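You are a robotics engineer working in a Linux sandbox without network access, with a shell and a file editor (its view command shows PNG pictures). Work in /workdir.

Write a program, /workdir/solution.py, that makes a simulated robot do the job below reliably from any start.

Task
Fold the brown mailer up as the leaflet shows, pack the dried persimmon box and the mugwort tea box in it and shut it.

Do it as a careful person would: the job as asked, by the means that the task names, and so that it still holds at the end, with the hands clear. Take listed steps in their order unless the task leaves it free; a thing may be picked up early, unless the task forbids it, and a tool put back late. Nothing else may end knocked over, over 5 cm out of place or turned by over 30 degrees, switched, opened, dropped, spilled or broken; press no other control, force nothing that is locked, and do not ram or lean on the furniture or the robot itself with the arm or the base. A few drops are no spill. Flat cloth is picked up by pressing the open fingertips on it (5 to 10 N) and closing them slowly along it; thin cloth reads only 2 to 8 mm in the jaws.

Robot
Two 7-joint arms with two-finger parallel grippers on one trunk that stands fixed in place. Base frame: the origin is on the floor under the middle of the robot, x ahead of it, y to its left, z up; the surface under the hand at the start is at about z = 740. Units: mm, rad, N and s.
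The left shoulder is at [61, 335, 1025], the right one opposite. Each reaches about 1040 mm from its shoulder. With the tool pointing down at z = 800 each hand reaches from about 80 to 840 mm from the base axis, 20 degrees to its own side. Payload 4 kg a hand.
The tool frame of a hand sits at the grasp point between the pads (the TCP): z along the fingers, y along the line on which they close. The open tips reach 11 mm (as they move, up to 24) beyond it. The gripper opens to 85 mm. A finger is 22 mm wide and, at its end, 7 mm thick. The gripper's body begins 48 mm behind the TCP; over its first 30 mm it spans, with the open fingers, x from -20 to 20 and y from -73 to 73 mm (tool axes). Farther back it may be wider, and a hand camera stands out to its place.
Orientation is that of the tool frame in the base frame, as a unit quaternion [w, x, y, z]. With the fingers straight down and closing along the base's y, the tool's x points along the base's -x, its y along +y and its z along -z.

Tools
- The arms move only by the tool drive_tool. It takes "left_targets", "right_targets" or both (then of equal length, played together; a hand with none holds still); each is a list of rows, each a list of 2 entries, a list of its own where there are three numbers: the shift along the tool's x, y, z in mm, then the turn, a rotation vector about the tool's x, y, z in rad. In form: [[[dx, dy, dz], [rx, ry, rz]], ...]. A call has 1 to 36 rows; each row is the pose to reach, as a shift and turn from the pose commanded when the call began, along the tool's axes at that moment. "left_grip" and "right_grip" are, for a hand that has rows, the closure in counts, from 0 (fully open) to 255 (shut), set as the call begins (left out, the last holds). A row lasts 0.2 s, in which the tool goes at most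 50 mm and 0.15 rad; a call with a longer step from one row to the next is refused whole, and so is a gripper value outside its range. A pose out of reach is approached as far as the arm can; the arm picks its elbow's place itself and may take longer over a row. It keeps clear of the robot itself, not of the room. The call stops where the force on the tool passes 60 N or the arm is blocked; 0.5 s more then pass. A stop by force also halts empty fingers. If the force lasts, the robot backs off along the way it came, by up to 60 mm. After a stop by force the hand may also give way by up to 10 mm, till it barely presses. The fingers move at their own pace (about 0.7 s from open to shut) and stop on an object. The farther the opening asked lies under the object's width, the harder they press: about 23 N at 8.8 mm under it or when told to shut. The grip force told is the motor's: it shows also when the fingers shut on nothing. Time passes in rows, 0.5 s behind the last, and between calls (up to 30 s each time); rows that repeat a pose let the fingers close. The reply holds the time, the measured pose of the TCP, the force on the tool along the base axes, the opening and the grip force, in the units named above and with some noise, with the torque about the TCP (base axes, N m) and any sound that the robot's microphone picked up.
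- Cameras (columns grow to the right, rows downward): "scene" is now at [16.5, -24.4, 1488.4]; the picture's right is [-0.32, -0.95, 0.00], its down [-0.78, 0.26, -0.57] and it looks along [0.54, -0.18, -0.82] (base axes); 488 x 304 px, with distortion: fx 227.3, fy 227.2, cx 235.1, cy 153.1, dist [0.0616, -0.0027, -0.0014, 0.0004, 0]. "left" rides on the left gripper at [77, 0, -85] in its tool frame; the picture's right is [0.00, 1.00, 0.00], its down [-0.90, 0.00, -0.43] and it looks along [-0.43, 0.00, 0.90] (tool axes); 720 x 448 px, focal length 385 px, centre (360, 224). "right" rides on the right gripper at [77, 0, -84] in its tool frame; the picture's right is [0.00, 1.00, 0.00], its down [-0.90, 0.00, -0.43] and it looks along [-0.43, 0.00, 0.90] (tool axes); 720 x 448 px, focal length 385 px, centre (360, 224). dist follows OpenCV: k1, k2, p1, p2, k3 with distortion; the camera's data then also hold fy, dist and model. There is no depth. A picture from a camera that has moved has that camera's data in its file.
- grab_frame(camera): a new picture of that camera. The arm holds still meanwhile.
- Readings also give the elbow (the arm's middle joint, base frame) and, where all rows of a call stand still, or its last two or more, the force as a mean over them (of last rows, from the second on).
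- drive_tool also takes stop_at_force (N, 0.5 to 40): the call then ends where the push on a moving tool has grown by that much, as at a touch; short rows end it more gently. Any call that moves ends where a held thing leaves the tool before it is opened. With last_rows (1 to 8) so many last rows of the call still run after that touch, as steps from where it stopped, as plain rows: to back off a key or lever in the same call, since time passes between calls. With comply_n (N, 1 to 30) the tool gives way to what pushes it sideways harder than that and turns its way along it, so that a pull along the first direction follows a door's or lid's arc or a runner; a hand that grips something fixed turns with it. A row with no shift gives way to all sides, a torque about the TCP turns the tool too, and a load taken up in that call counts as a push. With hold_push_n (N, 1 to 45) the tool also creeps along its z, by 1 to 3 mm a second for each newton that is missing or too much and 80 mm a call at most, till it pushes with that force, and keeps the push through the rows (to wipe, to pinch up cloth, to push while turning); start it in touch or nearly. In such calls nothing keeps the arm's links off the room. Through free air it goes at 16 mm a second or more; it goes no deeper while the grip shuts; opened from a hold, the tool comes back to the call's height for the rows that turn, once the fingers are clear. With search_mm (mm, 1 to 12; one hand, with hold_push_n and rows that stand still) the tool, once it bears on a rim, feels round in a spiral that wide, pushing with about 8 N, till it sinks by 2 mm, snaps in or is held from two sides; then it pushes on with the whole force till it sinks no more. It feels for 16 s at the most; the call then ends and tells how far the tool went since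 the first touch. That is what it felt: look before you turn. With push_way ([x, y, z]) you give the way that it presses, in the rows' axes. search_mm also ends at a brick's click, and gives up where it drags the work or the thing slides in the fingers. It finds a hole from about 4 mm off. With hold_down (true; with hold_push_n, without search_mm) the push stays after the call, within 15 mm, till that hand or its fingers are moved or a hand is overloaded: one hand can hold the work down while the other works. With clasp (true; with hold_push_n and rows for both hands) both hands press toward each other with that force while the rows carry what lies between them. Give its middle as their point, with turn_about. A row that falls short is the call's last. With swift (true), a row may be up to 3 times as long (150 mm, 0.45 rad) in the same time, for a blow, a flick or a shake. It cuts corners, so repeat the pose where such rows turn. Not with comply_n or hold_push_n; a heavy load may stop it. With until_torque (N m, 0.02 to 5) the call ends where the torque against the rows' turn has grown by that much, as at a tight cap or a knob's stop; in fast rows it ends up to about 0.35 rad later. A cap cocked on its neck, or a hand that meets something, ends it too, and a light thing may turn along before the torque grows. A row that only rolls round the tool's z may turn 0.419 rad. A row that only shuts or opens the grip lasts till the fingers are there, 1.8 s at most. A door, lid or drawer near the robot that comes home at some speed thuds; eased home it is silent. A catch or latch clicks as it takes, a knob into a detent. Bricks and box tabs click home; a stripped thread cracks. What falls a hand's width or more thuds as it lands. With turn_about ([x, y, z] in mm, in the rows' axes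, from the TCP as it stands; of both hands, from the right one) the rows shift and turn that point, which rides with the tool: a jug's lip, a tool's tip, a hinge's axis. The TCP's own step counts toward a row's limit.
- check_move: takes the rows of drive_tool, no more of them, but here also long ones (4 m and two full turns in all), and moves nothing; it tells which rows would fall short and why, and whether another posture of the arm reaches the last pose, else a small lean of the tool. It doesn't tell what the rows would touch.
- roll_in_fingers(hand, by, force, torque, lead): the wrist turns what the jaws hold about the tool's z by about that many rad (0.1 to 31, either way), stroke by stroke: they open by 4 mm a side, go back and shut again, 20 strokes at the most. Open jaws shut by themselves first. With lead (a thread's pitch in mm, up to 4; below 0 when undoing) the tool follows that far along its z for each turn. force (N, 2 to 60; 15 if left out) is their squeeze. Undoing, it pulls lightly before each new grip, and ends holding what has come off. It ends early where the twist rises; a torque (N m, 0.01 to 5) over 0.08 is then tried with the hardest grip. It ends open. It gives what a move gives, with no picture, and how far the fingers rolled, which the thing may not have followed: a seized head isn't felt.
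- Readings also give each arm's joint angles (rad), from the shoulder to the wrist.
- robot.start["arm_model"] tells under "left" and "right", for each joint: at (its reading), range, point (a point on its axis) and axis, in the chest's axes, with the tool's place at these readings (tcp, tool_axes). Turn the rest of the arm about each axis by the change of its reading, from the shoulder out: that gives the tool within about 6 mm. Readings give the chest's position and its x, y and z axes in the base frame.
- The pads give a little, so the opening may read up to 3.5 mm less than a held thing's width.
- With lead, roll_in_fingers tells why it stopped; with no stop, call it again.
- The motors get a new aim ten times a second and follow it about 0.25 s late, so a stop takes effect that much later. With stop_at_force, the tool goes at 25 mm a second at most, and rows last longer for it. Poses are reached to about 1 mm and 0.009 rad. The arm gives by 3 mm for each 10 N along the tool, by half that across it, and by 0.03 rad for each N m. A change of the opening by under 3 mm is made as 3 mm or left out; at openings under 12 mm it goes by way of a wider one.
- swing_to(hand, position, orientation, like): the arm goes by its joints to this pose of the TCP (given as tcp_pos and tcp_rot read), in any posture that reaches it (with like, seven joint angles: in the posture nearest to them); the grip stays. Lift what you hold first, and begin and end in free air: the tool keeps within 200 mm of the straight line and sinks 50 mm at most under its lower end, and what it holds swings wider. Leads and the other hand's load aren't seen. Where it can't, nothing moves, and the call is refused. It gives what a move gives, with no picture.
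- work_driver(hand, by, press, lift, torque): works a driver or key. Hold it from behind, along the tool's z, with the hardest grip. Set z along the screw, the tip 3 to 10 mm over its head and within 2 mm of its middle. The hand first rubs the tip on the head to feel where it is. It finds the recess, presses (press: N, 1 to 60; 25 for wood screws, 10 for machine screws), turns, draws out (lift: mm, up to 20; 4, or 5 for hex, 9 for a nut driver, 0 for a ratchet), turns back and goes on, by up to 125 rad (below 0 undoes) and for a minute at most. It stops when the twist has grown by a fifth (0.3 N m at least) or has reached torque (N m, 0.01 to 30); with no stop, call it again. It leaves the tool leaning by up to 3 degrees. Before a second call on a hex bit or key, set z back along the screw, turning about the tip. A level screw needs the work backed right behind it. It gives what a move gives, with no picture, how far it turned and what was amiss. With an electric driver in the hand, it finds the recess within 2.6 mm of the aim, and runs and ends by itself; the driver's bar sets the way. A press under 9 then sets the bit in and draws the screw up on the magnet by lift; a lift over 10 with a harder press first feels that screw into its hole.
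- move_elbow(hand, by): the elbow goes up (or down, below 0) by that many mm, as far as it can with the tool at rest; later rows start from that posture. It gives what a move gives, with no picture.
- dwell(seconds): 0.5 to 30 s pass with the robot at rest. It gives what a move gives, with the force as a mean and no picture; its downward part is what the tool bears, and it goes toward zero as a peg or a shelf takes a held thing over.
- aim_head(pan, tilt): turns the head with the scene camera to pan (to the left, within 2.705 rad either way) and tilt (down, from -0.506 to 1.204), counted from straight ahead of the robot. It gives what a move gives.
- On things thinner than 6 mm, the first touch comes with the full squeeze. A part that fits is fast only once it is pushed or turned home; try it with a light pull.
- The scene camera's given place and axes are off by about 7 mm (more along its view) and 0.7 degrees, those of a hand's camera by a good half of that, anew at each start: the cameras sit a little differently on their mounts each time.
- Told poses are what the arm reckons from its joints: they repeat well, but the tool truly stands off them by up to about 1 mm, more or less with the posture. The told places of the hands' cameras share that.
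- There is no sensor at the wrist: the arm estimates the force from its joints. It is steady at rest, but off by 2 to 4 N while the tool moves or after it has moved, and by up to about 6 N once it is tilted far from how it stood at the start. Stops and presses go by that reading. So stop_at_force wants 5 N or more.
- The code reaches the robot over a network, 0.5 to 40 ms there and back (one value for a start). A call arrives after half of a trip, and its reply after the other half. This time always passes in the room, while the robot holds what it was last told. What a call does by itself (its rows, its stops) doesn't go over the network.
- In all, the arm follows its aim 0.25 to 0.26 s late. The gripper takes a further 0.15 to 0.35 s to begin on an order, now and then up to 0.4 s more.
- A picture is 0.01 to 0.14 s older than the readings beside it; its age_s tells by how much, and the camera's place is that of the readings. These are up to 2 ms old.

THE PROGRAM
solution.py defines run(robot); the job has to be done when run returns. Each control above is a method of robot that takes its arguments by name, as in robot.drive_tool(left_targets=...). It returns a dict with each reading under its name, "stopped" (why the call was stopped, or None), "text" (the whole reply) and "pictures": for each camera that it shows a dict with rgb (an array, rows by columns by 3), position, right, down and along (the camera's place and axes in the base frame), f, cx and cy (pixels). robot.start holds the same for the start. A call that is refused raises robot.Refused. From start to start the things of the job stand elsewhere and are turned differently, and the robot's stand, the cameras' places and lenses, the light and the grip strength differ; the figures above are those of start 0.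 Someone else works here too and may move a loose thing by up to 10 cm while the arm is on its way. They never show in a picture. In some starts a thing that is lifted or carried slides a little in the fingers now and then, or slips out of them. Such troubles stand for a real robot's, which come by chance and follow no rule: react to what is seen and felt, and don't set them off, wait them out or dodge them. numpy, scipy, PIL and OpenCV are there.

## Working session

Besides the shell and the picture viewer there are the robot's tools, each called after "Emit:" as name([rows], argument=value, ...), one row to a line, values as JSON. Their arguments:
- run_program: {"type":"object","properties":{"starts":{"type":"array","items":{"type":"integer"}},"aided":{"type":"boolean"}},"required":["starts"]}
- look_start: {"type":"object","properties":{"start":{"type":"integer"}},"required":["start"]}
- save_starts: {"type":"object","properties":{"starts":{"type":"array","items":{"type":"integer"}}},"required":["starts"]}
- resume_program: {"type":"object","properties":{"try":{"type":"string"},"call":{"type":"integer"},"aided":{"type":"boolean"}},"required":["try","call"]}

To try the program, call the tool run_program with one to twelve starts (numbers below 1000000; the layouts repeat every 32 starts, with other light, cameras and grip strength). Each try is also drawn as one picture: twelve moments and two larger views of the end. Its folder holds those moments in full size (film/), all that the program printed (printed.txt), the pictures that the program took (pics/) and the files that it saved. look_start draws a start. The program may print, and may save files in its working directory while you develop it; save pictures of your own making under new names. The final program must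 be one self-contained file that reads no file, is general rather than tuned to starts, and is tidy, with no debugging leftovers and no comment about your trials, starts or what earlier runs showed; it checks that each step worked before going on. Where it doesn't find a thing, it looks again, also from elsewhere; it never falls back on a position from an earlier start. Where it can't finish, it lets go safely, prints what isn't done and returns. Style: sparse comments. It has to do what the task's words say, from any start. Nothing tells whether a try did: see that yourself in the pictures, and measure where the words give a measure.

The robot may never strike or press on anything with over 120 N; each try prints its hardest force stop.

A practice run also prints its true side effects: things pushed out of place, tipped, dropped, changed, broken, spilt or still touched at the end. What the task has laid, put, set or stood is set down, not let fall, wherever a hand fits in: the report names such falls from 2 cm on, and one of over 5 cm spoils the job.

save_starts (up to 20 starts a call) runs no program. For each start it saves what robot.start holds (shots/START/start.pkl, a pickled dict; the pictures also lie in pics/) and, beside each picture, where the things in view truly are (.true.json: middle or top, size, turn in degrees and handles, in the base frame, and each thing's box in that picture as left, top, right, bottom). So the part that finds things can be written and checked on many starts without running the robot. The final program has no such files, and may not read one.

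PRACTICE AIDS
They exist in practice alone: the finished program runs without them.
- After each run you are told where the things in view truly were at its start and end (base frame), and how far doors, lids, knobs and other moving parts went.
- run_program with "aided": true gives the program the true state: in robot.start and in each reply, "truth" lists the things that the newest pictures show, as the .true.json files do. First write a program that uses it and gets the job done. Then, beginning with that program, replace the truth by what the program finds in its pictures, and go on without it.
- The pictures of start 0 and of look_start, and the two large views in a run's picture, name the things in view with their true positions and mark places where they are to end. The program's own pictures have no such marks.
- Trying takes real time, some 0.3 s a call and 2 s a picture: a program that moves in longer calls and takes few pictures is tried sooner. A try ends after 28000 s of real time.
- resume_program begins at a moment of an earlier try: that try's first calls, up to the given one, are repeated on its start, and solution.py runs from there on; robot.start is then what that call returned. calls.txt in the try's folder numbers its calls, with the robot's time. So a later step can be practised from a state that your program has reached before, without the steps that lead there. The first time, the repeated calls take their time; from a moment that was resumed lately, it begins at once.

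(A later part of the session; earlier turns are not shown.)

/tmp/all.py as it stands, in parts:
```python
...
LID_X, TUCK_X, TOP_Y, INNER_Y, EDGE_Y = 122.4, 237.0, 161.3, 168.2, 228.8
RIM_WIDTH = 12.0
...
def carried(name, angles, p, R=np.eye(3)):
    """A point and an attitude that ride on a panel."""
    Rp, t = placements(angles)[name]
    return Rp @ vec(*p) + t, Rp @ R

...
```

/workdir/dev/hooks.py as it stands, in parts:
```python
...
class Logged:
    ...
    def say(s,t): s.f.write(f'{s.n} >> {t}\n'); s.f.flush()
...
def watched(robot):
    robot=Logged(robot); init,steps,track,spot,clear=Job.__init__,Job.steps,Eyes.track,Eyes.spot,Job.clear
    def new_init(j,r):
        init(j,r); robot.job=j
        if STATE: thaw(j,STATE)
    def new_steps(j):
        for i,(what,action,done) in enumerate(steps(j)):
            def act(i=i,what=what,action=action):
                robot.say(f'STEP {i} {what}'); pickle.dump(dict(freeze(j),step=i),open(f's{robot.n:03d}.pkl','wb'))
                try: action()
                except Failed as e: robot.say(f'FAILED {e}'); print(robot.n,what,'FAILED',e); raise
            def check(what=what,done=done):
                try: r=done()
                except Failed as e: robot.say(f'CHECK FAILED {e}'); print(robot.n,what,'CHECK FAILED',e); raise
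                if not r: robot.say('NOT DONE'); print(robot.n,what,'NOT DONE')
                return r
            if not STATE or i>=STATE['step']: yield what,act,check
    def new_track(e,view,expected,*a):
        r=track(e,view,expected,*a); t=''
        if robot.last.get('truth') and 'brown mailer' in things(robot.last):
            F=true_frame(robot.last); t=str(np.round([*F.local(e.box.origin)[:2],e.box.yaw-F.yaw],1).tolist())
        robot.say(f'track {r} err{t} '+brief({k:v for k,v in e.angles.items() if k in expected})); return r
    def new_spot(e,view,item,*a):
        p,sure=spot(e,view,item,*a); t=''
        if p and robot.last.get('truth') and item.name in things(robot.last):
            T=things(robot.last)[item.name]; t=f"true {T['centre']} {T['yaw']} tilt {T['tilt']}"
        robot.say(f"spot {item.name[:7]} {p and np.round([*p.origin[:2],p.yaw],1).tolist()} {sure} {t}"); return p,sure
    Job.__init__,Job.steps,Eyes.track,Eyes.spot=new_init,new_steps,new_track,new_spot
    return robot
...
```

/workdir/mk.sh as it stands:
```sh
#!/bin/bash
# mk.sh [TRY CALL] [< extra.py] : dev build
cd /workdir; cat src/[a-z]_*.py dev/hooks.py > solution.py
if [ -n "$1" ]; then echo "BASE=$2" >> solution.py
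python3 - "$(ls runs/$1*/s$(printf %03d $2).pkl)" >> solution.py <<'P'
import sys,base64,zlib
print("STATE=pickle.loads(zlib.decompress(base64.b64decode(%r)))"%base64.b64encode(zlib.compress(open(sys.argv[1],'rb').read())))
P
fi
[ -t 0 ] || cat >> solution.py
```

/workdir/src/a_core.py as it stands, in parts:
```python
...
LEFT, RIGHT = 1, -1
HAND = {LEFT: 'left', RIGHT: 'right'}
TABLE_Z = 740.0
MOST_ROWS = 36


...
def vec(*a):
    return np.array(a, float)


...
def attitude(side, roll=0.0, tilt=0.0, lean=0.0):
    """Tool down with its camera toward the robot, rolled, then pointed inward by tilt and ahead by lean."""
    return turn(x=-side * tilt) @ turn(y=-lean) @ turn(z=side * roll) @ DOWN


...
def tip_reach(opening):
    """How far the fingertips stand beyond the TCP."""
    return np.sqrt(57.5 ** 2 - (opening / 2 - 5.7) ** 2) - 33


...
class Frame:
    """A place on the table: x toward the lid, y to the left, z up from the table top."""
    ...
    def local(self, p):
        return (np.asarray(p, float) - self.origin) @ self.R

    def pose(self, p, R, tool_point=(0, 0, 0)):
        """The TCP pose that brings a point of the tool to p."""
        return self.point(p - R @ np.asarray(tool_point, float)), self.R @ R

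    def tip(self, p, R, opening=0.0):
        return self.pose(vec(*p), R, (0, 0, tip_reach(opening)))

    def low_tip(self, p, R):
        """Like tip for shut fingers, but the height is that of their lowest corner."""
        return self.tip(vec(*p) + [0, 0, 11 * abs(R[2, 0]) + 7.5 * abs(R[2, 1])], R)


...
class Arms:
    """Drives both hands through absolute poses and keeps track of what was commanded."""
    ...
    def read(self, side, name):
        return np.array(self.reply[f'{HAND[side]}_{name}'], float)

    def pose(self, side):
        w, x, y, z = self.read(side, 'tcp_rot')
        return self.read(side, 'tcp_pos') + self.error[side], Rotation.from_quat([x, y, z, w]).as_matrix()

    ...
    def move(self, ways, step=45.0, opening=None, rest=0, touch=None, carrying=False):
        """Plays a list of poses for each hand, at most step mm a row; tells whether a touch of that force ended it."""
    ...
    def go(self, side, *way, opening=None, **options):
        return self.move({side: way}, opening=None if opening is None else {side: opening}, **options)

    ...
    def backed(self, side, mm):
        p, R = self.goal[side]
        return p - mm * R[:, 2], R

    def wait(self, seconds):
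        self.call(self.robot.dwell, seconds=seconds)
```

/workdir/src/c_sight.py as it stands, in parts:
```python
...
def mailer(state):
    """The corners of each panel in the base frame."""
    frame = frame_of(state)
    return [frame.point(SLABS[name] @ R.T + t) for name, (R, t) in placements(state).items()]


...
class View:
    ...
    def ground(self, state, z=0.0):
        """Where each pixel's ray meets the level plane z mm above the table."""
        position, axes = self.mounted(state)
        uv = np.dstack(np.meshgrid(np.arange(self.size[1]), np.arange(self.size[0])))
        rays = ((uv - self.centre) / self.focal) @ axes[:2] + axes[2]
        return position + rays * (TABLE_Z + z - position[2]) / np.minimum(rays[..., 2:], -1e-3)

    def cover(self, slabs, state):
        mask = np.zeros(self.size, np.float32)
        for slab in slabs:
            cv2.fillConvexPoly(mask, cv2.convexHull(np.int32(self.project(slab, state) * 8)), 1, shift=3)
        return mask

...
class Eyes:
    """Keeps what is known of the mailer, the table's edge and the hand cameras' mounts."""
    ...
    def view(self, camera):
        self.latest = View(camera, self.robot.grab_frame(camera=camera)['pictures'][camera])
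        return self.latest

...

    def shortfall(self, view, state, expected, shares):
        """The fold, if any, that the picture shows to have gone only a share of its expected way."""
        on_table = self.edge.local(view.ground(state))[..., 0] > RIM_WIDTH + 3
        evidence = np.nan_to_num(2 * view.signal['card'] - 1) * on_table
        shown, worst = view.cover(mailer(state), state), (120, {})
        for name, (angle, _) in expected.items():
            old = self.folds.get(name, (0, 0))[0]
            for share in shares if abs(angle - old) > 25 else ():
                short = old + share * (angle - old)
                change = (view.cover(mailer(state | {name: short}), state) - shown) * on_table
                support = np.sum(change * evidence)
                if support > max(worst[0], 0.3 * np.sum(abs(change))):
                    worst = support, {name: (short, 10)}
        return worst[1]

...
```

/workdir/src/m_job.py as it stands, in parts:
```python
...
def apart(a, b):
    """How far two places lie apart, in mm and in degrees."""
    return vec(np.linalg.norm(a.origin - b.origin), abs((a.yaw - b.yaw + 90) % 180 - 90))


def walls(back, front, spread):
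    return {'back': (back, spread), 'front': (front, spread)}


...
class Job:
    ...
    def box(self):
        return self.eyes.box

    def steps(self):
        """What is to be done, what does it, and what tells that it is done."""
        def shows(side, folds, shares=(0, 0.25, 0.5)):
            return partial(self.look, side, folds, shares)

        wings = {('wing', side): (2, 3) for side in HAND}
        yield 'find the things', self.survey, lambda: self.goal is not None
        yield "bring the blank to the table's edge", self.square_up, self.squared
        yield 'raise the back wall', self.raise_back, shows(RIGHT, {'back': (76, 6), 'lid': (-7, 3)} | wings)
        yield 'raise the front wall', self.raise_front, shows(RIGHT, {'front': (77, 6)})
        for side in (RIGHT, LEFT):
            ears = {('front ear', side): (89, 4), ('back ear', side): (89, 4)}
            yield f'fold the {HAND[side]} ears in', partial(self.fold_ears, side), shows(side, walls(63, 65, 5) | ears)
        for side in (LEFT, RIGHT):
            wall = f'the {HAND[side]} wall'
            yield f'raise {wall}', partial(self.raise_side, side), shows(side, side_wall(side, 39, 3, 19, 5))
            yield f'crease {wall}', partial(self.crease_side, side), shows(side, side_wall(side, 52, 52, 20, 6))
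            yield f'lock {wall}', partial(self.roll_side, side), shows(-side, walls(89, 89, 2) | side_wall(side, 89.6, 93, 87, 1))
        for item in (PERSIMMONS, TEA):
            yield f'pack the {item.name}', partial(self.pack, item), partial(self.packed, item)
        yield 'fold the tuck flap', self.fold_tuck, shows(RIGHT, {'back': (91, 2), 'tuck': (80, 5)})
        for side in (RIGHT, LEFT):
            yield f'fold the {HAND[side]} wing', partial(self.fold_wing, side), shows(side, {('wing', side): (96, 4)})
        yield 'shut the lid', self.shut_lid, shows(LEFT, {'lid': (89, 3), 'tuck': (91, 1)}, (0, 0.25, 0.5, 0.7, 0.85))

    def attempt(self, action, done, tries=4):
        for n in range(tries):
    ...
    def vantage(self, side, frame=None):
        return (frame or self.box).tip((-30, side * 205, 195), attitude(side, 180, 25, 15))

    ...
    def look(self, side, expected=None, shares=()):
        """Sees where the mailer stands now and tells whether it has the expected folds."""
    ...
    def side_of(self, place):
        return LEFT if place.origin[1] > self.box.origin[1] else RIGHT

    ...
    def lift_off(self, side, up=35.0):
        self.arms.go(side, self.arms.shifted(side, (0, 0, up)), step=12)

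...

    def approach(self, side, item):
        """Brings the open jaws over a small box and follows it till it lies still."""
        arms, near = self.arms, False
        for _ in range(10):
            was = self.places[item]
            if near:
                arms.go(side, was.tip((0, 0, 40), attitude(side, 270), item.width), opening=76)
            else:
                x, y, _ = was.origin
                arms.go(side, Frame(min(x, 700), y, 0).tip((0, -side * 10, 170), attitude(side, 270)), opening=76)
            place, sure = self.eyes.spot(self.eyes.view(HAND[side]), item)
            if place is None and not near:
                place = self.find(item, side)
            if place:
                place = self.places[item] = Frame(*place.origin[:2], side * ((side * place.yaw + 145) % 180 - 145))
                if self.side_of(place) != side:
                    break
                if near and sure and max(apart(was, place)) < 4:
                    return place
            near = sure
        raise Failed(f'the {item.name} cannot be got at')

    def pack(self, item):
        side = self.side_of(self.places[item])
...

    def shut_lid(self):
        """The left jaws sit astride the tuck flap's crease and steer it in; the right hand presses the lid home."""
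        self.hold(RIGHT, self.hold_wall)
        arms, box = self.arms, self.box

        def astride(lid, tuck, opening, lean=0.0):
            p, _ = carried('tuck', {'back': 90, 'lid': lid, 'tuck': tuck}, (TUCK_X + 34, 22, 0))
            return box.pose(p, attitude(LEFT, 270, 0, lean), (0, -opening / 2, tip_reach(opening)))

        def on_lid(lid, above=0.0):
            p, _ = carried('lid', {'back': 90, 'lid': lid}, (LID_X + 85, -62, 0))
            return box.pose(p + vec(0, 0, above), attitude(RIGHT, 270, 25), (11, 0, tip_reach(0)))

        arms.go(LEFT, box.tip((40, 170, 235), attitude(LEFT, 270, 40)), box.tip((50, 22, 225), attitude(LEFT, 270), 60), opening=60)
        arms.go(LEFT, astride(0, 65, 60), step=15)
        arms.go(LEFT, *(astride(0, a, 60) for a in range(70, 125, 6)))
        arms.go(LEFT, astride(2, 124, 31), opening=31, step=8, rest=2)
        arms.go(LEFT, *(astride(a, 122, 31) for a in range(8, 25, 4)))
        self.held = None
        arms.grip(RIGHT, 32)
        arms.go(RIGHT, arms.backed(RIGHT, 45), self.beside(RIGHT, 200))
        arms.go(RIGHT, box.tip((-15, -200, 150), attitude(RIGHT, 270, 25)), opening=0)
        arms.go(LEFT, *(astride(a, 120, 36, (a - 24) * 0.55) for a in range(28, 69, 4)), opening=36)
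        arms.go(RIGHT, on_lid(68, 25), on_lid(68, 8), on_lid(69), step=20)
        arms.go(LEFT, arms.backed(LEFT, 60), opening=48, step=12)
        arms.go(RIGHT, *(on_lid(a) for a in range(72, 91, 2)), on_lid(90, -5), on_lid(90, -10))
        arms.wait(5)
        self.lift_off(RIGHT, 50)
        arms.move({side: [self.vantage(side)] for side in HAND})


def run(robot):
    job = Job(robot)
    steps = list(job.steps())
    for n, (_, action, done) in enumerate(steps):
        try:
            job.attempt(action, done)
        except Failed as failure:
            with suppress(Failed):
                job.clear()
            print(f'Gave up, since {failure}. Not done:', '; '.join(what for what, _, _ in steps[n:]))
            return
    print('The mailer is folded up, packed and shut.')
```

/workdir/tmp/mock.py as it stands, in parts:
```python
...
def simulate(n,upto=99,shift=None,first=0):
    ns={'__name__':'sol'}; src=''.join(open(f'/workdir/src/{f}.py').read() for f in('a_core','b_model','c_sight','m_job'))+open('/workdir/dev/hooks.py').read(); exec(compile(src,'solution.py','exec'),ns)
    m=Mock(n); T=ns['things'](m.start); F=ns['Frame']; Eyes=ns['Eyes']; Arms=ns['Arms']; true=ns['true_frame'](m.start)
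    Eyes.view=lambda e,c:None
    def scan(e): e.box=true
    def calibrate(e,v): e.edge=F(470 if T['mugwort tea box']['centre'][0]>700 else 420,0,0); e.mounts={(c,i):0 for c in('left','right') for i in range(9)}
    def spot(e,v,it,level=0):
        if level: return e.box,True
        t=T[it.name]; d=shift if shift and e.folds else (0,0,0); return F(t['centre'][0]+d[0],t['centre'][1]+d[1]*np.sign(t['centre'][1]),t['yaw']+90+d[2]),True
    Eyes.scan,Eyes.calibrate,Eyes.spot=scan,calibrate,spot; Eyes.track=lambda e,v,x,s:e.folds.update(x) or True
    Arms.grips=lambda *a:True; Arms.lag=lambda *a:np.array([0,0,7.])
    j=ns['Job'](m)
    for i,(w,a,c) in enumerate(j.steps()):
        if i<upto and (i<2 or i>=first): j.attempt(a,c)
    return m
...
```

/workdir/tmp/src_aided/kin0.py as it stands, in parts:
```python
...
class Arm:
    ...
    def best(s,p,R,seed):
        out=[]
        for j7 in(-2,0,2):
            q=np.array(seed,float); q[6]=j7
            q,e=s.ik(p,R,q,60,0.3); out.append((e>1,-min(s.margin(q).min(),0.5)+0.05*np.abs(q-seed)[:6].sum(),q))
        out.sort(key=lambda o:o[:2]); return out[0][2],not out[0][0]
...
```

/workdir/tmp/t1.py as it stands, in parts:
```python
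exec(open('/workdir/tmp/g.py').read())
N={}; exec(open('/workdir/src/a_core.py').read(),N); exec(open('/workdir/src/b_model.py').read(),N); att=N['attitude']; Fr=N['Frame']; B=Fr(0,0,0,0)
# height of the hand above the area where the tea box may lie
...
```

View /workdir/tmp/a.png

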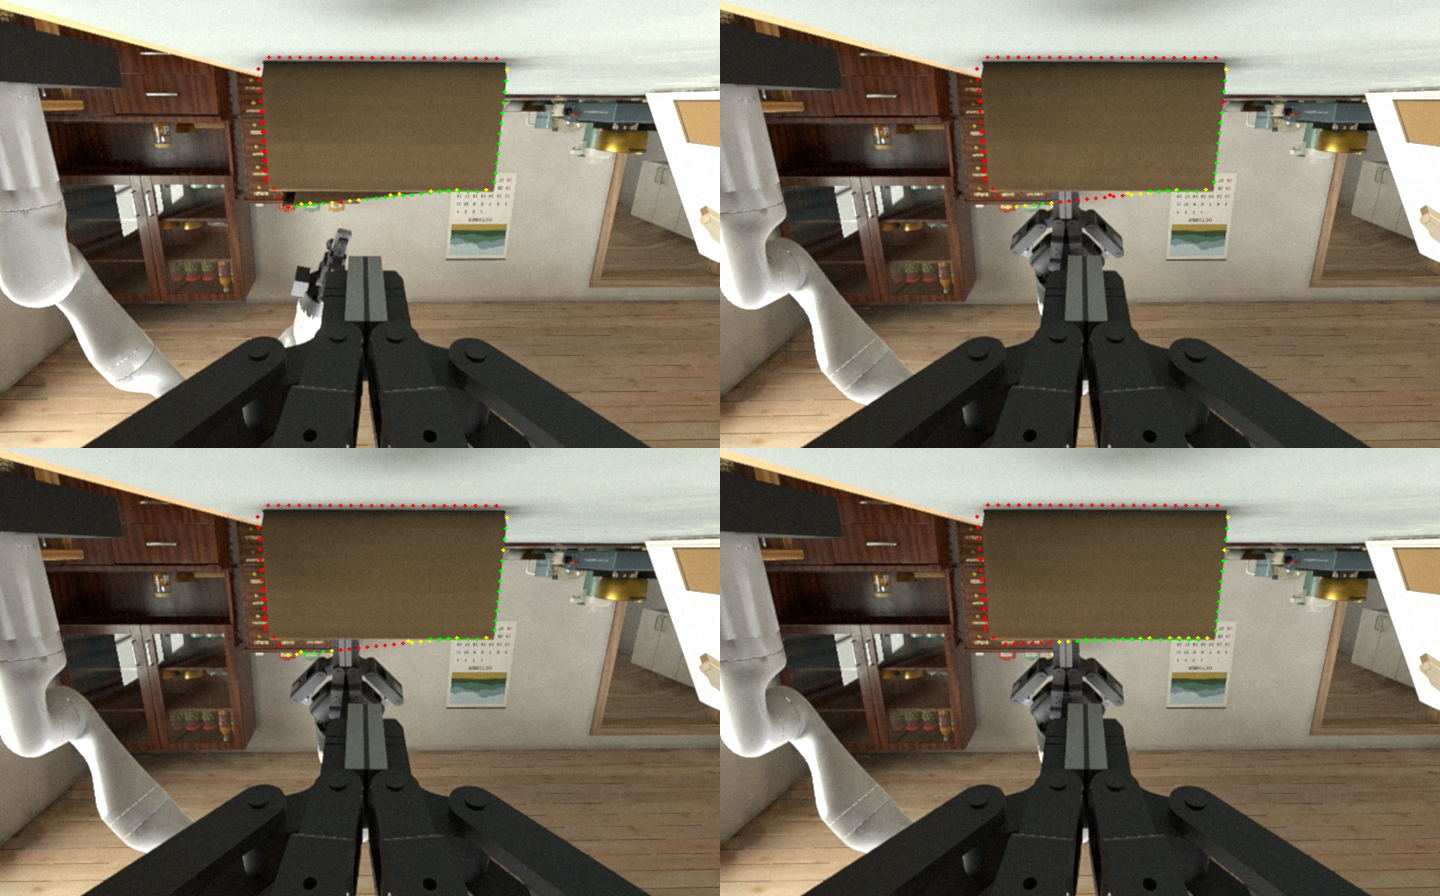

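```bash
cd /workdir && X='[lr][fb]e|bw|fw|[lr]ow|[lr]wt|[lr]iw'; export X; grep -E '^17[2-9] ' runs/049_start5/log.txt | sed 's/ ##.*//' | sed -E 's/ (bw|[lr][fb]e|fw|[lr]ow|[lr]wt|[lr]iw)=[^ ]*//g' | cut -c1-330; python3 - <<'E'
p='/workdir/src/m_job.py'; s=open(p).read()
def rep(a,b):
    global s
    assert s.count(a)==1,(a,s.count(a)); s=s.replace(a,b)
rep('''(0, 0.25, 0.5, 0.7, 0.85))
''','''(0, 0.25, 0.5, 0.7, 0.85))
        yield 'press the lid home', self.press_lid, self.lid_flush
''')
rep('''        def on_lid(lid, above=0.0):
            p, _ = carried('lid', {'back': 90, 'lid': lid}, (LID_X + 85, -62, 0))
            return box.pose(p + vec(0, 0, above), attitude(RIGHT, 270, 25), (11, 0, tip_reach(0)))

''','')
rep('''    def shut_lid(self):
        """The left jaws sit astride the tuck flap's crease and steer it in; the right hand presses the lid home."""
''','''    def on_lid(self, angle, above=0.0):
        p, _ = carried('lid', {'back': 90, 'lid': angle}, (LID_X + 85, -62, 0))
        return self.box.pose(p + vec(0, 0, above), attitude(RIGHT, 270, 25), (11, 0, tip_reach(0)))

    def shut_lid(self):
        """The left jaws sit astride the tuck flap's crease and steer it in; then the right hand takes the lid over."""
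''')
a=s.index("        arms.go(RIGHT, on_lid(68, 25)"); b=s.index("\n\ndef run(")
s=s[:a]+'''        arms.go(RIGHT, self.on_lid(68, 25), self.on_lid(68, 8), self.on_lid(69), step=20)
        arms.go(LEFT, arms.backed(LEFT, 60), opening=48, step=12)
        arms.go(RIGHT, *(self.on_lid(a) for a in range(72, 91, 2)))
        self.bear_on_lid(5)

    def bear_on_lid(self, seconds):
        """The crease sets while it is held; a lid that is let go quickly jumps up."""
        self.arms.go(RIGHT, self.on_lid(90, -10), step=4)
        self.arms.wait(seconds)
        self.arms.go(RIGHT, self.on_lid(90, 14), step=1.5)
        self.arms.go(RIGHT, self.on_lid(90, 45))
        self.arms.move({side: [self.vantage(side)] for side in HAND})

    def press_lid(self):
        self.arms.go(RIGHT, self.on_lid(90, 60), self.on_lid(90, 25), opening=0)
        self.bear_on_lid(30)

    def lid_flush(self):
        """Seen from low down at the side, a lid that stands ajar shows above the walls."""
        self.look(LEFT)
        self.arms.go(LEFT, self.box.tip((-45, 185, 80), attitude(LEFT, 90, 84)))
        angle = self.eyes.gauge(self.eyes.view(HAND[LEFT]), 'lid', range(75, 91))
        self.arms.go(LEFT, self.vantage(LEFT))
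        return angle > 86
'''+s[b:]
rep('''                if self.side_of(place) != side:
                    break
                if near and sure and max(apart(was, place)) < 4:
                    return place
''','''                if self.side_of(place) != side:
                    break
                if sure and np.linalg.norm(place.origin[:2] - SHOULDER * (1, side)) > REACH:
                    self.draw_near(side, item)
                    sure = False
                if near and sure and max(apart(was, place)) < 4:
                    return place
''')
rep('''    def approach(self, side, item):''','''    def draw_near(self, side, item):
        """Slides a small box toward the robot with the fingertips on its top."""
        x, y, _ = self.places[item].origin
        there, here, R = Frame(x, y, 0), Frame(x - 90, y, 0), attitude(side, 270, lean=28)
        self.arms.go(side, Frame(min(x, 740), y, 0).low_tip((0, 0, 70), R), there.low_tip((0, 0, item.height + 15), R), opening=0)
        self.arms.go(side, there.low_tip((0, 0, item.height - 5), R), here.low_tip((0, 0, item.height - 5), R), step=7)
        self.lift_off(side)
        self.places[item] = here

    def approach(self, side, item):''')
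open(p,'w').write(s)
p='/workdir/src/a_core.py'; s=open(p).read()
rep("MOST_ROWS = 36\n","SHOULDER, REACH = np.array([61.0, 335.0]), 710.0\nMOST_ROWS = 36\n")
open(p,'w').write(s)
p='/workdir/src/c_sight.py'; s=open(p).read()
rep('''    def shortfall(self, view, state, expected, shares):
        """The fold, if any, that the picture shows to have gone only a share of its expected way."""
        on_table = self.edge.local(view.ground(state))[..., 0] > RIM_WIDTH + 3
        evidence = np.nan_to_num(2 * view.signal['card'] - 1) * on_table
        shown, worst''','''    def evidence(self, view):
        """For each pixel, from 1 where it shows card to -1 where it shows the table; 0 off the table, which is brown too."""
        on_table = self.edge.local(view.ground(self.mounts))[..., 0] > RIM_WIDTH + 3
        return np.nan_to_num(2 * view.signal['card'] - 1) * on_table

    def gauge(self, view, name, angles):
        """The angle of a fold that explains the picture best."""
        state, evidence = self.state(self.box, self.folds), self.evidence(view)
        return max(angles, key=lambda angle: np.sum(view.cover(mailer(state | {name: angle}), state) * evidence))

    def shortfall(self, view, state, expected, shares):
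        """The fold, if any, that the picture shows to have gone only a share of its expected way."""
        evidence = self.evidence(view)
        shown, worst''')
rep("(view.cover(mailer(state | {name: short}), state) - shown) * on_table","(view.cover(mailer(state | {name: short}), state) - shown) * (evidence != 0)")
open(p,'w').write(s)
p='/workdir/dev/hooks.py'; s=open(p).read()
rep("    Job.__init__,Job.steps,Eyes.track","""    gauge=Eyes.gauge
    def new_gauge(e,*a):
        r=gauge(e,*a); robot.say(f'gauge {r}'); return r
    Eyes.gauge=new_gauge
    Job.__init__,Job.steps,Eyes.track""")
open(p,'w').write(s)
p='/workdir/tmp/mock.py'; s=open(p).read()
rep("    Arms.grips=","    Eyes.gauge=lambda *a:90\n    Arms.grips=")
open(p,'w').write(s)
E
python3 tmp/v10.py | cut -c1-120 | awk 'NR<9 || /neg \(/' ; python3 tmp/mock.py 99 25 17 3 | cut -c1-150
```

```text
172 pack:500 t360.0 L[143.8 377.6 45.9] F[2 0 0] o76/0 rlw=2 M[517, -3, 741] 2 0 
173 pack:501 t361.3 L[143.3 377.4 10.9] F[1 0 0] o76/0 rlw=2 M[517, -3, 741] 2 0 
174 pack:502 t363.1 L[143.8 377.4 5.6] F[1 0 3] o55/25 rlw=2 M[517, -3, 741] 2 0 
175 pack:503 t364.1 L[144.3 377.9 23.3] F[2 -1 -2] o55/25 rlw=2 M[517, -3, 741] 2 0 
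176 pack:504 t366.0 L[67.5 283.8 19.4] F[2 0 -1] o0/21 rlw=2 M[517, -3, 741] 2 0 stopped in row 5 (left hand): the held thing left the tool; the commanded pose is now the measured one
177 pack:504 t370.1 L[1.8 0.7 22.7] F[0 0 -1] o0/21 R[-22.7 -88.9 70.3] F[-1 -5 19] o0/16 l=-3 rlw=2 M[517, -3, 741] 2 0 
178 pack:506 t371.5 L[3.1 -0.1 4.4] F[0 -1 2] o0/21 rlw=3 M[517, -3, 741] 2 0 
179 pack:507 t373.4 L[2.9 0.7 8.4] F[2 0 -2] o58/0 rlw=3 M[519, -2, 743] 1 1 
177 (array([676.9, 277.8]), 1) True ([678.0, 280.0, 750.0], -89.0)
179 (array([677.4, 277.4]), 1) True ([678.0, 280.0, 750.0], -89.0)
188 (array([516.1,   8.2]), 3) True ([517.0, 9.0, 753.0], -87.0)
197 (array([ 677. , -375.4]), 179) True ([679.0, -375.0, 749.0], -91.0)
199 (array([ 711.9, -357.6]), 177) True ([723.0, -348.0, 749.0], -93.0)
201 (array([ 736.5, -339.6]), 178) True ([737.0, -339.0, 749.0], -92.0)
203 (array([ 736.2, -339.7]), 178) True ([737.0, -339.0, 749.0], -92.0)
212 (array([517.7,   1.2]), 2) True ([518.0, -9.0, 772.0], -87.0)
50 r raise the back wall True [-1.1 -1.   0.1] ba=75 li=-6 Lw=3 Rw=2 | neg (False, 26, '') 1.2
57 r raise the front wall True [-0.7 -1.9  0. ] fr=78 | neg (False, 50, 'fr=2') 1.4
70 r fold the right ears in True [-1.  -1.5  0.2] ba=61 fr=65 Rfe=89 Rbe=89 | neg (False, 57, 'ba=72 fr=78') 1.5
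90 l fold the left ears in True [-0.3 -1.4  0.1] ba=63 fr=64 Lfe=89 Lbe=89 | neg (False, 77, 'ba=62 fr=65') 1.4
97 l  True [-0.9 -0.9  0.2] Lt=2 Li=17 | neg (True, 90, 'Lt=1 Li=6') 1.4
109 l  True [ 0.1 -1.9  0.1] Lt=2 Li=18 Lo=38 | neg (False, 97, 'Lt=2 Li=18 Lo=-1') 1.3
119 l crease the left wall True [ 0.3 -0.6  0.1] Lt=52 Li=20 Lo=51 | neg (False, 109, 'Lt=2 Li=18 Lo=38') 1.6
135 r lock the left wall True [-0.1 -1.6 -0.2] ba=88 fr=88 Lt=93 Li=87 Lo=90 | neg (False, 70, 'ba=61 fr=65') 1.4
142 r  True [ 0.3 -1.6 -0.1] Rt=2 Ri=15 | neg (True, 135, 'Rt=1 Ri=3') 1.5
154 r crease the right wall True [ 0.2 -1.9 -0.2] Rt=52 Ri=20 Ro=52 | neg (False, 142, 'Rt=2 Ri=15') 1.7
175 l lock the right wall True [ 0.5 -1.4  0.2] ba=89 fr=88 Rt=93 Ri=87 Ro=90 | neg (False, 119, 'ba=92 fr=92') 1.9
229 r fold the right wing True [-0.5 -0.9  0. ] Rw=96 | neg (False, 212, 'Rw=1') 1.3
245 l fold the left wing True [-0.6 -2.   0.1] Lw=96 | neg (False, 236, 'Lw=-1') 1.4
261 l shut the lid True [ 0.1 -0.9  0.2] li=89 tu=91 | neg (False, 245, 'li=-6 tu=81') 1.4
start 25
!!! 182 hold_wall:776 left margin 0.10 joint 4 [449.61 133.8  850.2 ] [ 0.74  0.53 -0.1   2.43  2.1   0.66  0.28]
!!! 183 hold_wall:778 left margin 0.10 joint 4 [462.61 133.8  810.2 ] [ 0.63  0.69 -0.21  2.41  2.22  0.8   0.18]
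!!! 184 hold_wall:779 left margin 0.12 joint 4 [462.61 133.8  810.2 ] [ 0.61  0.69 -0.23  2.41  2.22  0.81  0.19]
!!! 215 release:724 left margin 0.12 joint 4 [462.61 133.8  810.2 ] [ 0.56  0.7  -0.3   2.41  2.19  0.85  0.23]
!!! 216 release:725 left margin 0.11 joint 4 [437.89 176.9  904.03] [ 0.08  0.44 -0.54  1.89  0.44  0.89  2.03]
calls 257 time 593
start 17
!!! 37 raise_front:878 right margin 0.08 joint 4 [353.01 -80.   761.48] [ 0.9   0.89 -0.41  2.44  1.96  1.05 -0.01]
!!! 38 raise_front:879 right margin 0.10 joint 4 [380.01 -80.   718.48] [ 0.84  1.03 -0.36  2.38  2.11  1.08 -0.06]
!!! 164 hold_wall:776 right margin 0.09 joint 4 [ 449.61 -144.8   850.2 ] [ 0.23  0.68 -0.77  2.44  1.98  1.03  0.5 ]
!!! 165 hold_wall:778 right margin 0.09 joint 4 [ 462.61 -144.8   810.2 ] [ 0.24  0.83 -0.72  2.43  2.12  1.12  0.42]
!!! 166 hold_wall:779 right margin 0.10 joint 4 [ 462.61 -144.8   810.2 ] [ 0.24  0.83 -0.72  2.43  2.12  1.12  0.42]
!!! 179 release:724 right margin 0.10 joint 4 [ 462.61 -144.8   810.2 ] [ 0.24  0.83 -0.72  2.43  2.12  1.13  0.42]
!!! 180 release:725 right margin 0.09 joint 4 [ 437.89 -187.9   904.03] [-0.22  0.57 -0.98  1.89  0.71  1.02  1.8 ]
!!! 218 hold_wall:776 right margin 0.09 joint 4 [ 449.61 -144.8   850.2 ] [ 0.24  0.67 -0.76  2.44  1.98  1.03  0.5 ]
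!!! 219 hold_wall:778 right margin 0.09 joint 4 [ 462.61 -144.8   810.2 ] [ 0.24  0.83 -0.71  2.43  2.12  1.12  0.41]
!!! 220 hold_wall:779 right margin 0.10 joint 4 [ 462.61 -144.8   810.2 ] [ 0.24  0.83 -0.71  2.43  2.12  1.12  0.42]
!!! 236 shut_lid:1094 right margin 0.10 joint 4 [ 462.61 -144.8   810.2 ] [ 0.24  0.83 -0.72  2.43  2.12  1.12  0.42]
!!! 237 shut_lid:1095 right margin 0.05 joint 4 [ 437.89 -247.9   904.03] [-0.41  0.53 -1.    1.96  0.7   0.97  1.94]
calls 257 time 593
start 3
calls 257 time 593
```

```bash
cd /workdir && ./mk.sh < /dev/null
```

```text
(no output)
```

Emit:
run_program(starts=[5,32,34,38,39,40,41,42,43,45,46,48], aided=true)

```text
start 5: the program ran to its end; ended at 740 s after 297 calls; force stops 0; side effects: none; picture: runs/056_start5/film.png
truly, at the start (base frame, mm): brown mailer middle [561.0, 10.0, 741.0], turned -129.0 degrees; dried persimmon box middle [649.0, 379.0, 750.0], turned -88.0 degrees; brown mailer inside top [564.0, 7.0, 743.0], turned -129.0 degrees; mugwort tea box middle [677.0, -316.0, 749.0], turned -91.0 degrees; brown mailer right back ear middle [554.0, -141.0, 741.0], turned to 0.0 degrees (shut 90.0, open 0.0); brown mailer right inner wall middle [436.0, -145.0, 741.0], turned to 0.0 degrees (shut 90.0, open 0.0); brown mailer right wall top middle [458.0, -119.0, 741.0], turned to -0.0 degrees (shut 90.0, open 0.0); brown mailer right outer wall middle [480.0, -91.0, 741.0], turned to -0.0 degrees (shut 90.0, open 0.0); brown mailer right lid wing middle [632.0, -189.0, 741.0], turned to 0.0 degrees (shut 90.0, open 0.0); brown mailer left front ear middle [568.0, 160.0, 741.0], turned to -0.0 degrees (shut 90.0, open 0.0); brown mailer right front ear middle [416.0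, -29.0, 741.0], turned to -0.0 degrees (shut 90.0, open 0.0); brown mailer back wall middle [632.0, -47.0, 741.0], turned to -0.0 degrees (shut 90.0, open 0.0); brown mailer front wall middle [491.0, 66.0, 741.0], turned to 0.0 degrees (shut 90.0, open 0.0); brown mailer lid middle [701.0, -103.0, 741.0], turned to -0.0 degrees (shut 90.0, open 0.0); brown mailer left outer wall middle [643.0, 111.0, 741.0], turned to -0.0 degrees (shut 90.0, open 0.0); brown mailer left wall top middle [665.0, 138.0, 741.0], turned to 0.0 degrees (shut 90.0, open 0.0)
truly, at the end (base frame, mm): brown mailer middle [523.0, 1.0, 741.0], turned -86.0 degrees; brown mailer right wall top middle [529.0, -94.0, 804.0], turned to 92.6 degrees (shut 90.0, open 0.0); brown mailer left wall top middle [516.0, 96.0, 804.0], turned to 92.0 degrees (shut 90.0, open 0.0); brown mailer right outer wall middle [529.0, -97.0, 773.0], turned to 89.6 degrees (shut 90.0, open 0.0); brown mailer left outer wall middle [516.0, 99.0, 773.0], turned to 89.6 degrees (shut 90.0, open 0.0); brown mailer right lid wing middle [529.0, -84.0, 780.0], turned to 95.1 degrees (shut 90.0, open 0.0); brown mailer left lid wing middle [517.0, 86.0, 780.0], turned to 95.1 degrees (shut 90.0, open 0.0); brown mailer right inner wall middle [529.0, -90.0, 773.0], turned to 86.8 degrees (shut 90.0, open 0.0); brown mailer left inner wall middle [517.0, 92.0, 773.0], turned to 87.4 degrees (shut 90.0, open 0.0); brown mailer lid middle [523.0, 1.0, 804.0], turned to 90.0 degrees (shut 90.0, open 0.0); brown mailer tuck flap middle [467.0, -3.0, 775.0], turned to 89.6 degrees (shut 90.0, open 0.0); brown mailer front wall middle [464.0, -3.0, 773.0], turned to 89.4 degrees (shut 90.0, open 0.0); brown mailer back wall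 middle [581.0, 5.0, 773.0], turned to 90.8 degrees (shut 90.0, open 0.0)
truly, parts that move: brown mailer right back ear turns from 90 (shut) to 0 (open) degrees: 0 at the start, -0.9 to 155.8 on the way, 89.5 at the end; brown mailer right inner wall turns from 90 (shut) to 0 (open) degrees: 0 at the start, 0 to 108.2 on the way, 86.8 at the end; brown mailer right wall top turns from 90 (shut) to 0 (open) degrees: -0 at the start, -0.2 to 99 on the way, 92.6 at the end; brown mailer right outer wall turns from 90 (shut) to 0 (open) degrees: -0 at the start, -0.1 to 90.4 on the way, 89.6 at the end; brown mailer right lid wing turns from 90 (shut) to 0 (open) degrees: 0 at the start, -27.9 to 165.1 on the way, 95.1 at the end; brown mailer left front ear turns from 90 (shut) to 0 (open) degrees: -0 at the start, -0 to 152.3 on the way, 89.5 at the end; brown mailer right front ear turns from 90 (shut) to 0 (open) degrees: -0 at the start, -0 to 155.9 on the way, 89.5 at the end; brown mailer back wall turns from 90 (shut) to 0 (open) degrees: -0 at the start, -0 to 134.7 on the way, 90.8 at the end
The mailer is folded up, packed and shut.

start 32: the program ran to its end; ended at 731 s after 297 calls; force stops 0; side effects: none; picture: runs/056_start32/film.png
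truly, at the start (base frame, mm): brown mailer middle [563.0, -145.0, 741.0], turned -92.0 degrees; dried persimmon box middle [677.0, 229.0, 750.0], turned -89.0 degrees; brown mailer inside top [567.0, -145.0, 743.0], turned -92.0 degrees; mugwort tea box middle [677.0, -423.0, 749.0], turned -91.0 degrees; brown mailer right front ear middle [470.0, -263.0, 741.0], turned to -0.0 degrees (shut 90.0, open 0.0); brown mailer right wall top middle [558.0, -310.0, 741.0], turned to 0.0 degrees (shut 90.0, open 0.0); brown mailer right outer wall middle [559.0, -275.0, 741.0], turned to -0.0 degrees (shut 90.0, open 0.0); brown mailer right inner wall middle [557.0, -344.0, 741.0], turned to 0.0 degrees (shut 90.0, open 0.0); brown mailer left inner wall middle [569.0, 54.0, 741.0], turned to 0.0 degrees (shut 90.0, open 0.0); brown mailer left front ear middle [477.0, -21.0, 741.0], turned to -0.0 degrees (shut 90.0, open 0.0); brown mailer left wall top middle [568.0, 20.0, 741.0], turned to 0.0 degrees (shut 90.0, open 0.0); brown mailer front wall middle [473.0, -142.0, 741.0], turned to 0.0 degrees (shut 90.0, open 0.0); brown mailer left outer wall middle [567.0, -15.0, 741.0], turned to -0.0 degrees (shut 90.0, open 0.0); brown mailer right back ear middle [649.0, -269.0, 741.0], turned to 0.0 degrees (shut 90.0, open 0.0); brown mailer back wall middle [654.0, -148.0, 741.0], turned to -0.0 degrees (shut 90.0, open 0.0); brown mailer left back ear middle [656.0, -26.0, 741.0], turned to 0.0 degrees (shut 90.0, open 0.0)
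truly, at the end (base frame, mm): brown mailer middle [522.0, -17.0, 741.0], turned -88.0 degrees; brown mailer right wall top middle [525.0, -112.0, 804.0], turned to 92.0 degrees (shut 90.0, open 0.0); brown mailer left wall top middle [518.0, 78.0, 804.0], turned to 91.3 degrees (shut 90.0, open 0.0); brown mailer right outer wall middle [525.0, -115.0, 773.0], turned to 89.6 degrees (shut 90.0, open 0.0); brown mailer left outer wall middle [518.0, 82.0, 773.0], turned to 89.6 degrees (shut 90.0, open 0.0); brown mailer right lid wing middle [525.0, -102.0, 781.0], turned to 94.5 degrees (shut 90.0, open 0.0); brown mailer left lid wing middle [519.0, 68.0, 781.0], turned to 95.6 degrees (shut 90.0, open 0.0); brown mailer right inner wall middle [525.0, -108.0, 773.0], turned to 87.3 degrees (shut 90.0, open 0.0); brown mailer left inner wall middle [518.0, 75.0, 773.0], turned to 88.1 degrees (shut 90.0, open 0.0); brown mailer lid middle [522.0, -17.0, 804.0], turned to 89.8 degrees (shut 90.0, open 0.0); brown mailer tuck flap middle [465.0, -19.0, 775.0], turned to 89.9 degrees (shut 90.0, open 0.0); brown mailer front wall middle [462.0, -19.0, 773.0], turned to 89.4 degrees (shut 90.0, open 0.0); brown mailer back wall middle [580.0, -15.0, 773.0], turned to 90.9 degrees (shut 90.0, open 0.0)
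truly, parts that move: brown mailer right front ear turns from 90 (shut) to 0 (open) degrees: -0 at the start, -0 to 155.5 on the way, 89.5 at the end; brown mailer right wall top turns from 90 (shut) to 0 (open) degrees: 0 at the start, 0 to 99.3 on the way, 92 at the end; brown mailer right outer wall turns from 90 (shut) to 0 (open) degrees: -0 at the start, -0.1 to 90.4 on the way, 89.6 at the end; brown mailer right inner wall turns from 90 (shut) to 0 (open) degrees: 0 at the start, 0 to 108.8 on the way, 87.3 at the end; brown mailer left inner wall turns from 90 (shut) to 0 (open) degrees: 0 at the start, 0 to 109.1 on the way, 88.1 at the end; brown mailer left front ear turns from 90 (shut) to 0 (open) degrees: -0 at the start, -0 to 155.8 on the way, 89.5 at the end; brown mailer left wall top turns from 90 (shut) to 0 (open) degrees: 0 at the start, -0.2 to 98.7 on the way, 91.3 at the end; brown mailer front wall turns from 90 (shut) to 0 (open) degrees: 0 at the start, 0 to 132.5 on the way, 89.4 at the end
The mailer is folded up, packed and shut.

start 34: the program ran to its end; ended at 760 s after 299 calls; force stops 0; side effects: none; picture: runs/056_start34/film.png
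truly, at the start (base frame, mm): brown mailer middle [534.0, -104.0, 741.0], turned -72.0 degrees; dried persimmon box middle [680.0, 245.0, 750.0], turned -90.0 degrees; brown mailer inside top [538.0, -103.0, 743.0], turned -72.0 degrees; mugwort tea box middle [680.0, -425.0, 749.0], turned -90.0 degrees; brown mailer left inner wall middle [471.0, 85.0, 741.0], turned to 0.0 degrees (shut 90.0, open 0.0); brown mailer left wall top middle [482.0, 53.0, 741.0], turned to 0.0 degrees (shut 90.0, open 0.0); brown mailer left outer wall middle [493.0, 20.0, 741.0], turned to -0.0 degrees (shut 90.0, open 0.0); brown mailer left front ear middle [411.0, -17.0, 741.0], turned to -0.0 degrees (shut 90.0, open 0.0); brown mailer left back ear middle [580.0, 39.0, 741.0], turned to 0.0 degrees (shut 90.0, open 0.0); brown mailer right front ear middle [487.0, -247.0, 741.0], turned to -0.0 degrees (shut 90.0, open 0.0); brown mailer right wall top middle [586.0, -260.0, 741.0], turned to 0.0 degrees (shut 90.0, open 0.0); brown mailer right inner wall middle [596.0, -293.0, 741.0], turned to 0.0 degrees (shut 90.0, open 0.0); brown mailer right outer wall middle [575.0, -227.0, 741.0], turned to -0.0 degrees (shut 90.0, open 0.0); brown mailer front wall middle [448.0, -132.0, 741.0], turned to 0.0 degrees (shut 90.0, open 0.0); brown mailer left lid wing middle [670.0, 58.0, 741.0], turned to 0.0 degrees (shut 90.0, open 0.0); brown mailer back wall middle [620.0, -75.0, 741.0], turned to -0.0 degrees (shut 90.0, open 0.0)
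truly, at the end (base frame, mm): brown mailer middle [485.0, -43.0, 741.0], turned -92.0 degrees; dried persimmon box middle [487.0, -51.0, 753.0], turned -92.0 degrees; brown mailer inside top [489.0, -43.0, 743.0], turned -92.0 degrees; mugwort tea box middle [485.0, -68.0, 772.0], turned -94.0 degrees; brown mailer left lid wing middle [561.0, 65.0, 862.0], turned to -0.7 degrees (shut 90.0, open 0.0); brown mailer right lid wing middle [531.0, -130.0, 866.0], turned to 94.1 degrees (shut 90.0, open 0.0); brown mailer right wall top middle [480.0, -181.0, 794.0], turned to 45.3 degrees (shut 90.0, open 0.0); brown mailer right inner wall middle [481.0, -151.0, 804.0], turned to 70.7 degrees (shut 90.0, open 0.0); brown mailer left wall top middle [488.0, 56.0, 806.0], turned to 64.0 degrees (shut 90.0, open 0.0); brown mailer right outer wall middle [481.0, -162.0, 766.0], turned to 50.7 degrees (shut 90.0, open 0.0); brown mailer right back ear middle [516.0, -140.0, 773.0], turned to 89.2 degrees (shut 90.0, open 0.0); brown mailer tuck flap middle [541.0, -45.0, 927.0], turned to 80.2 degrees (shut 90.0, open 0.0); brown mailer left back ear middle [522.0, 51.0, 773.0], turned to 89.1 degrees (shut 90.0, open 0.0); brown mailer left outer wall middle [488.0, 57.0, 773.0], turned to 86.4 degrees (shut 90.0, open 0.0); brown mailer right front ear middle [447.0, -136.0, 773.0], turned to 91.3 degrees (shut 90.0, open 0.0); brown mailer lid middle [557.0, -46.0, 861.0], turned to -7.3 degrees (shut 90.0, open 0.0)
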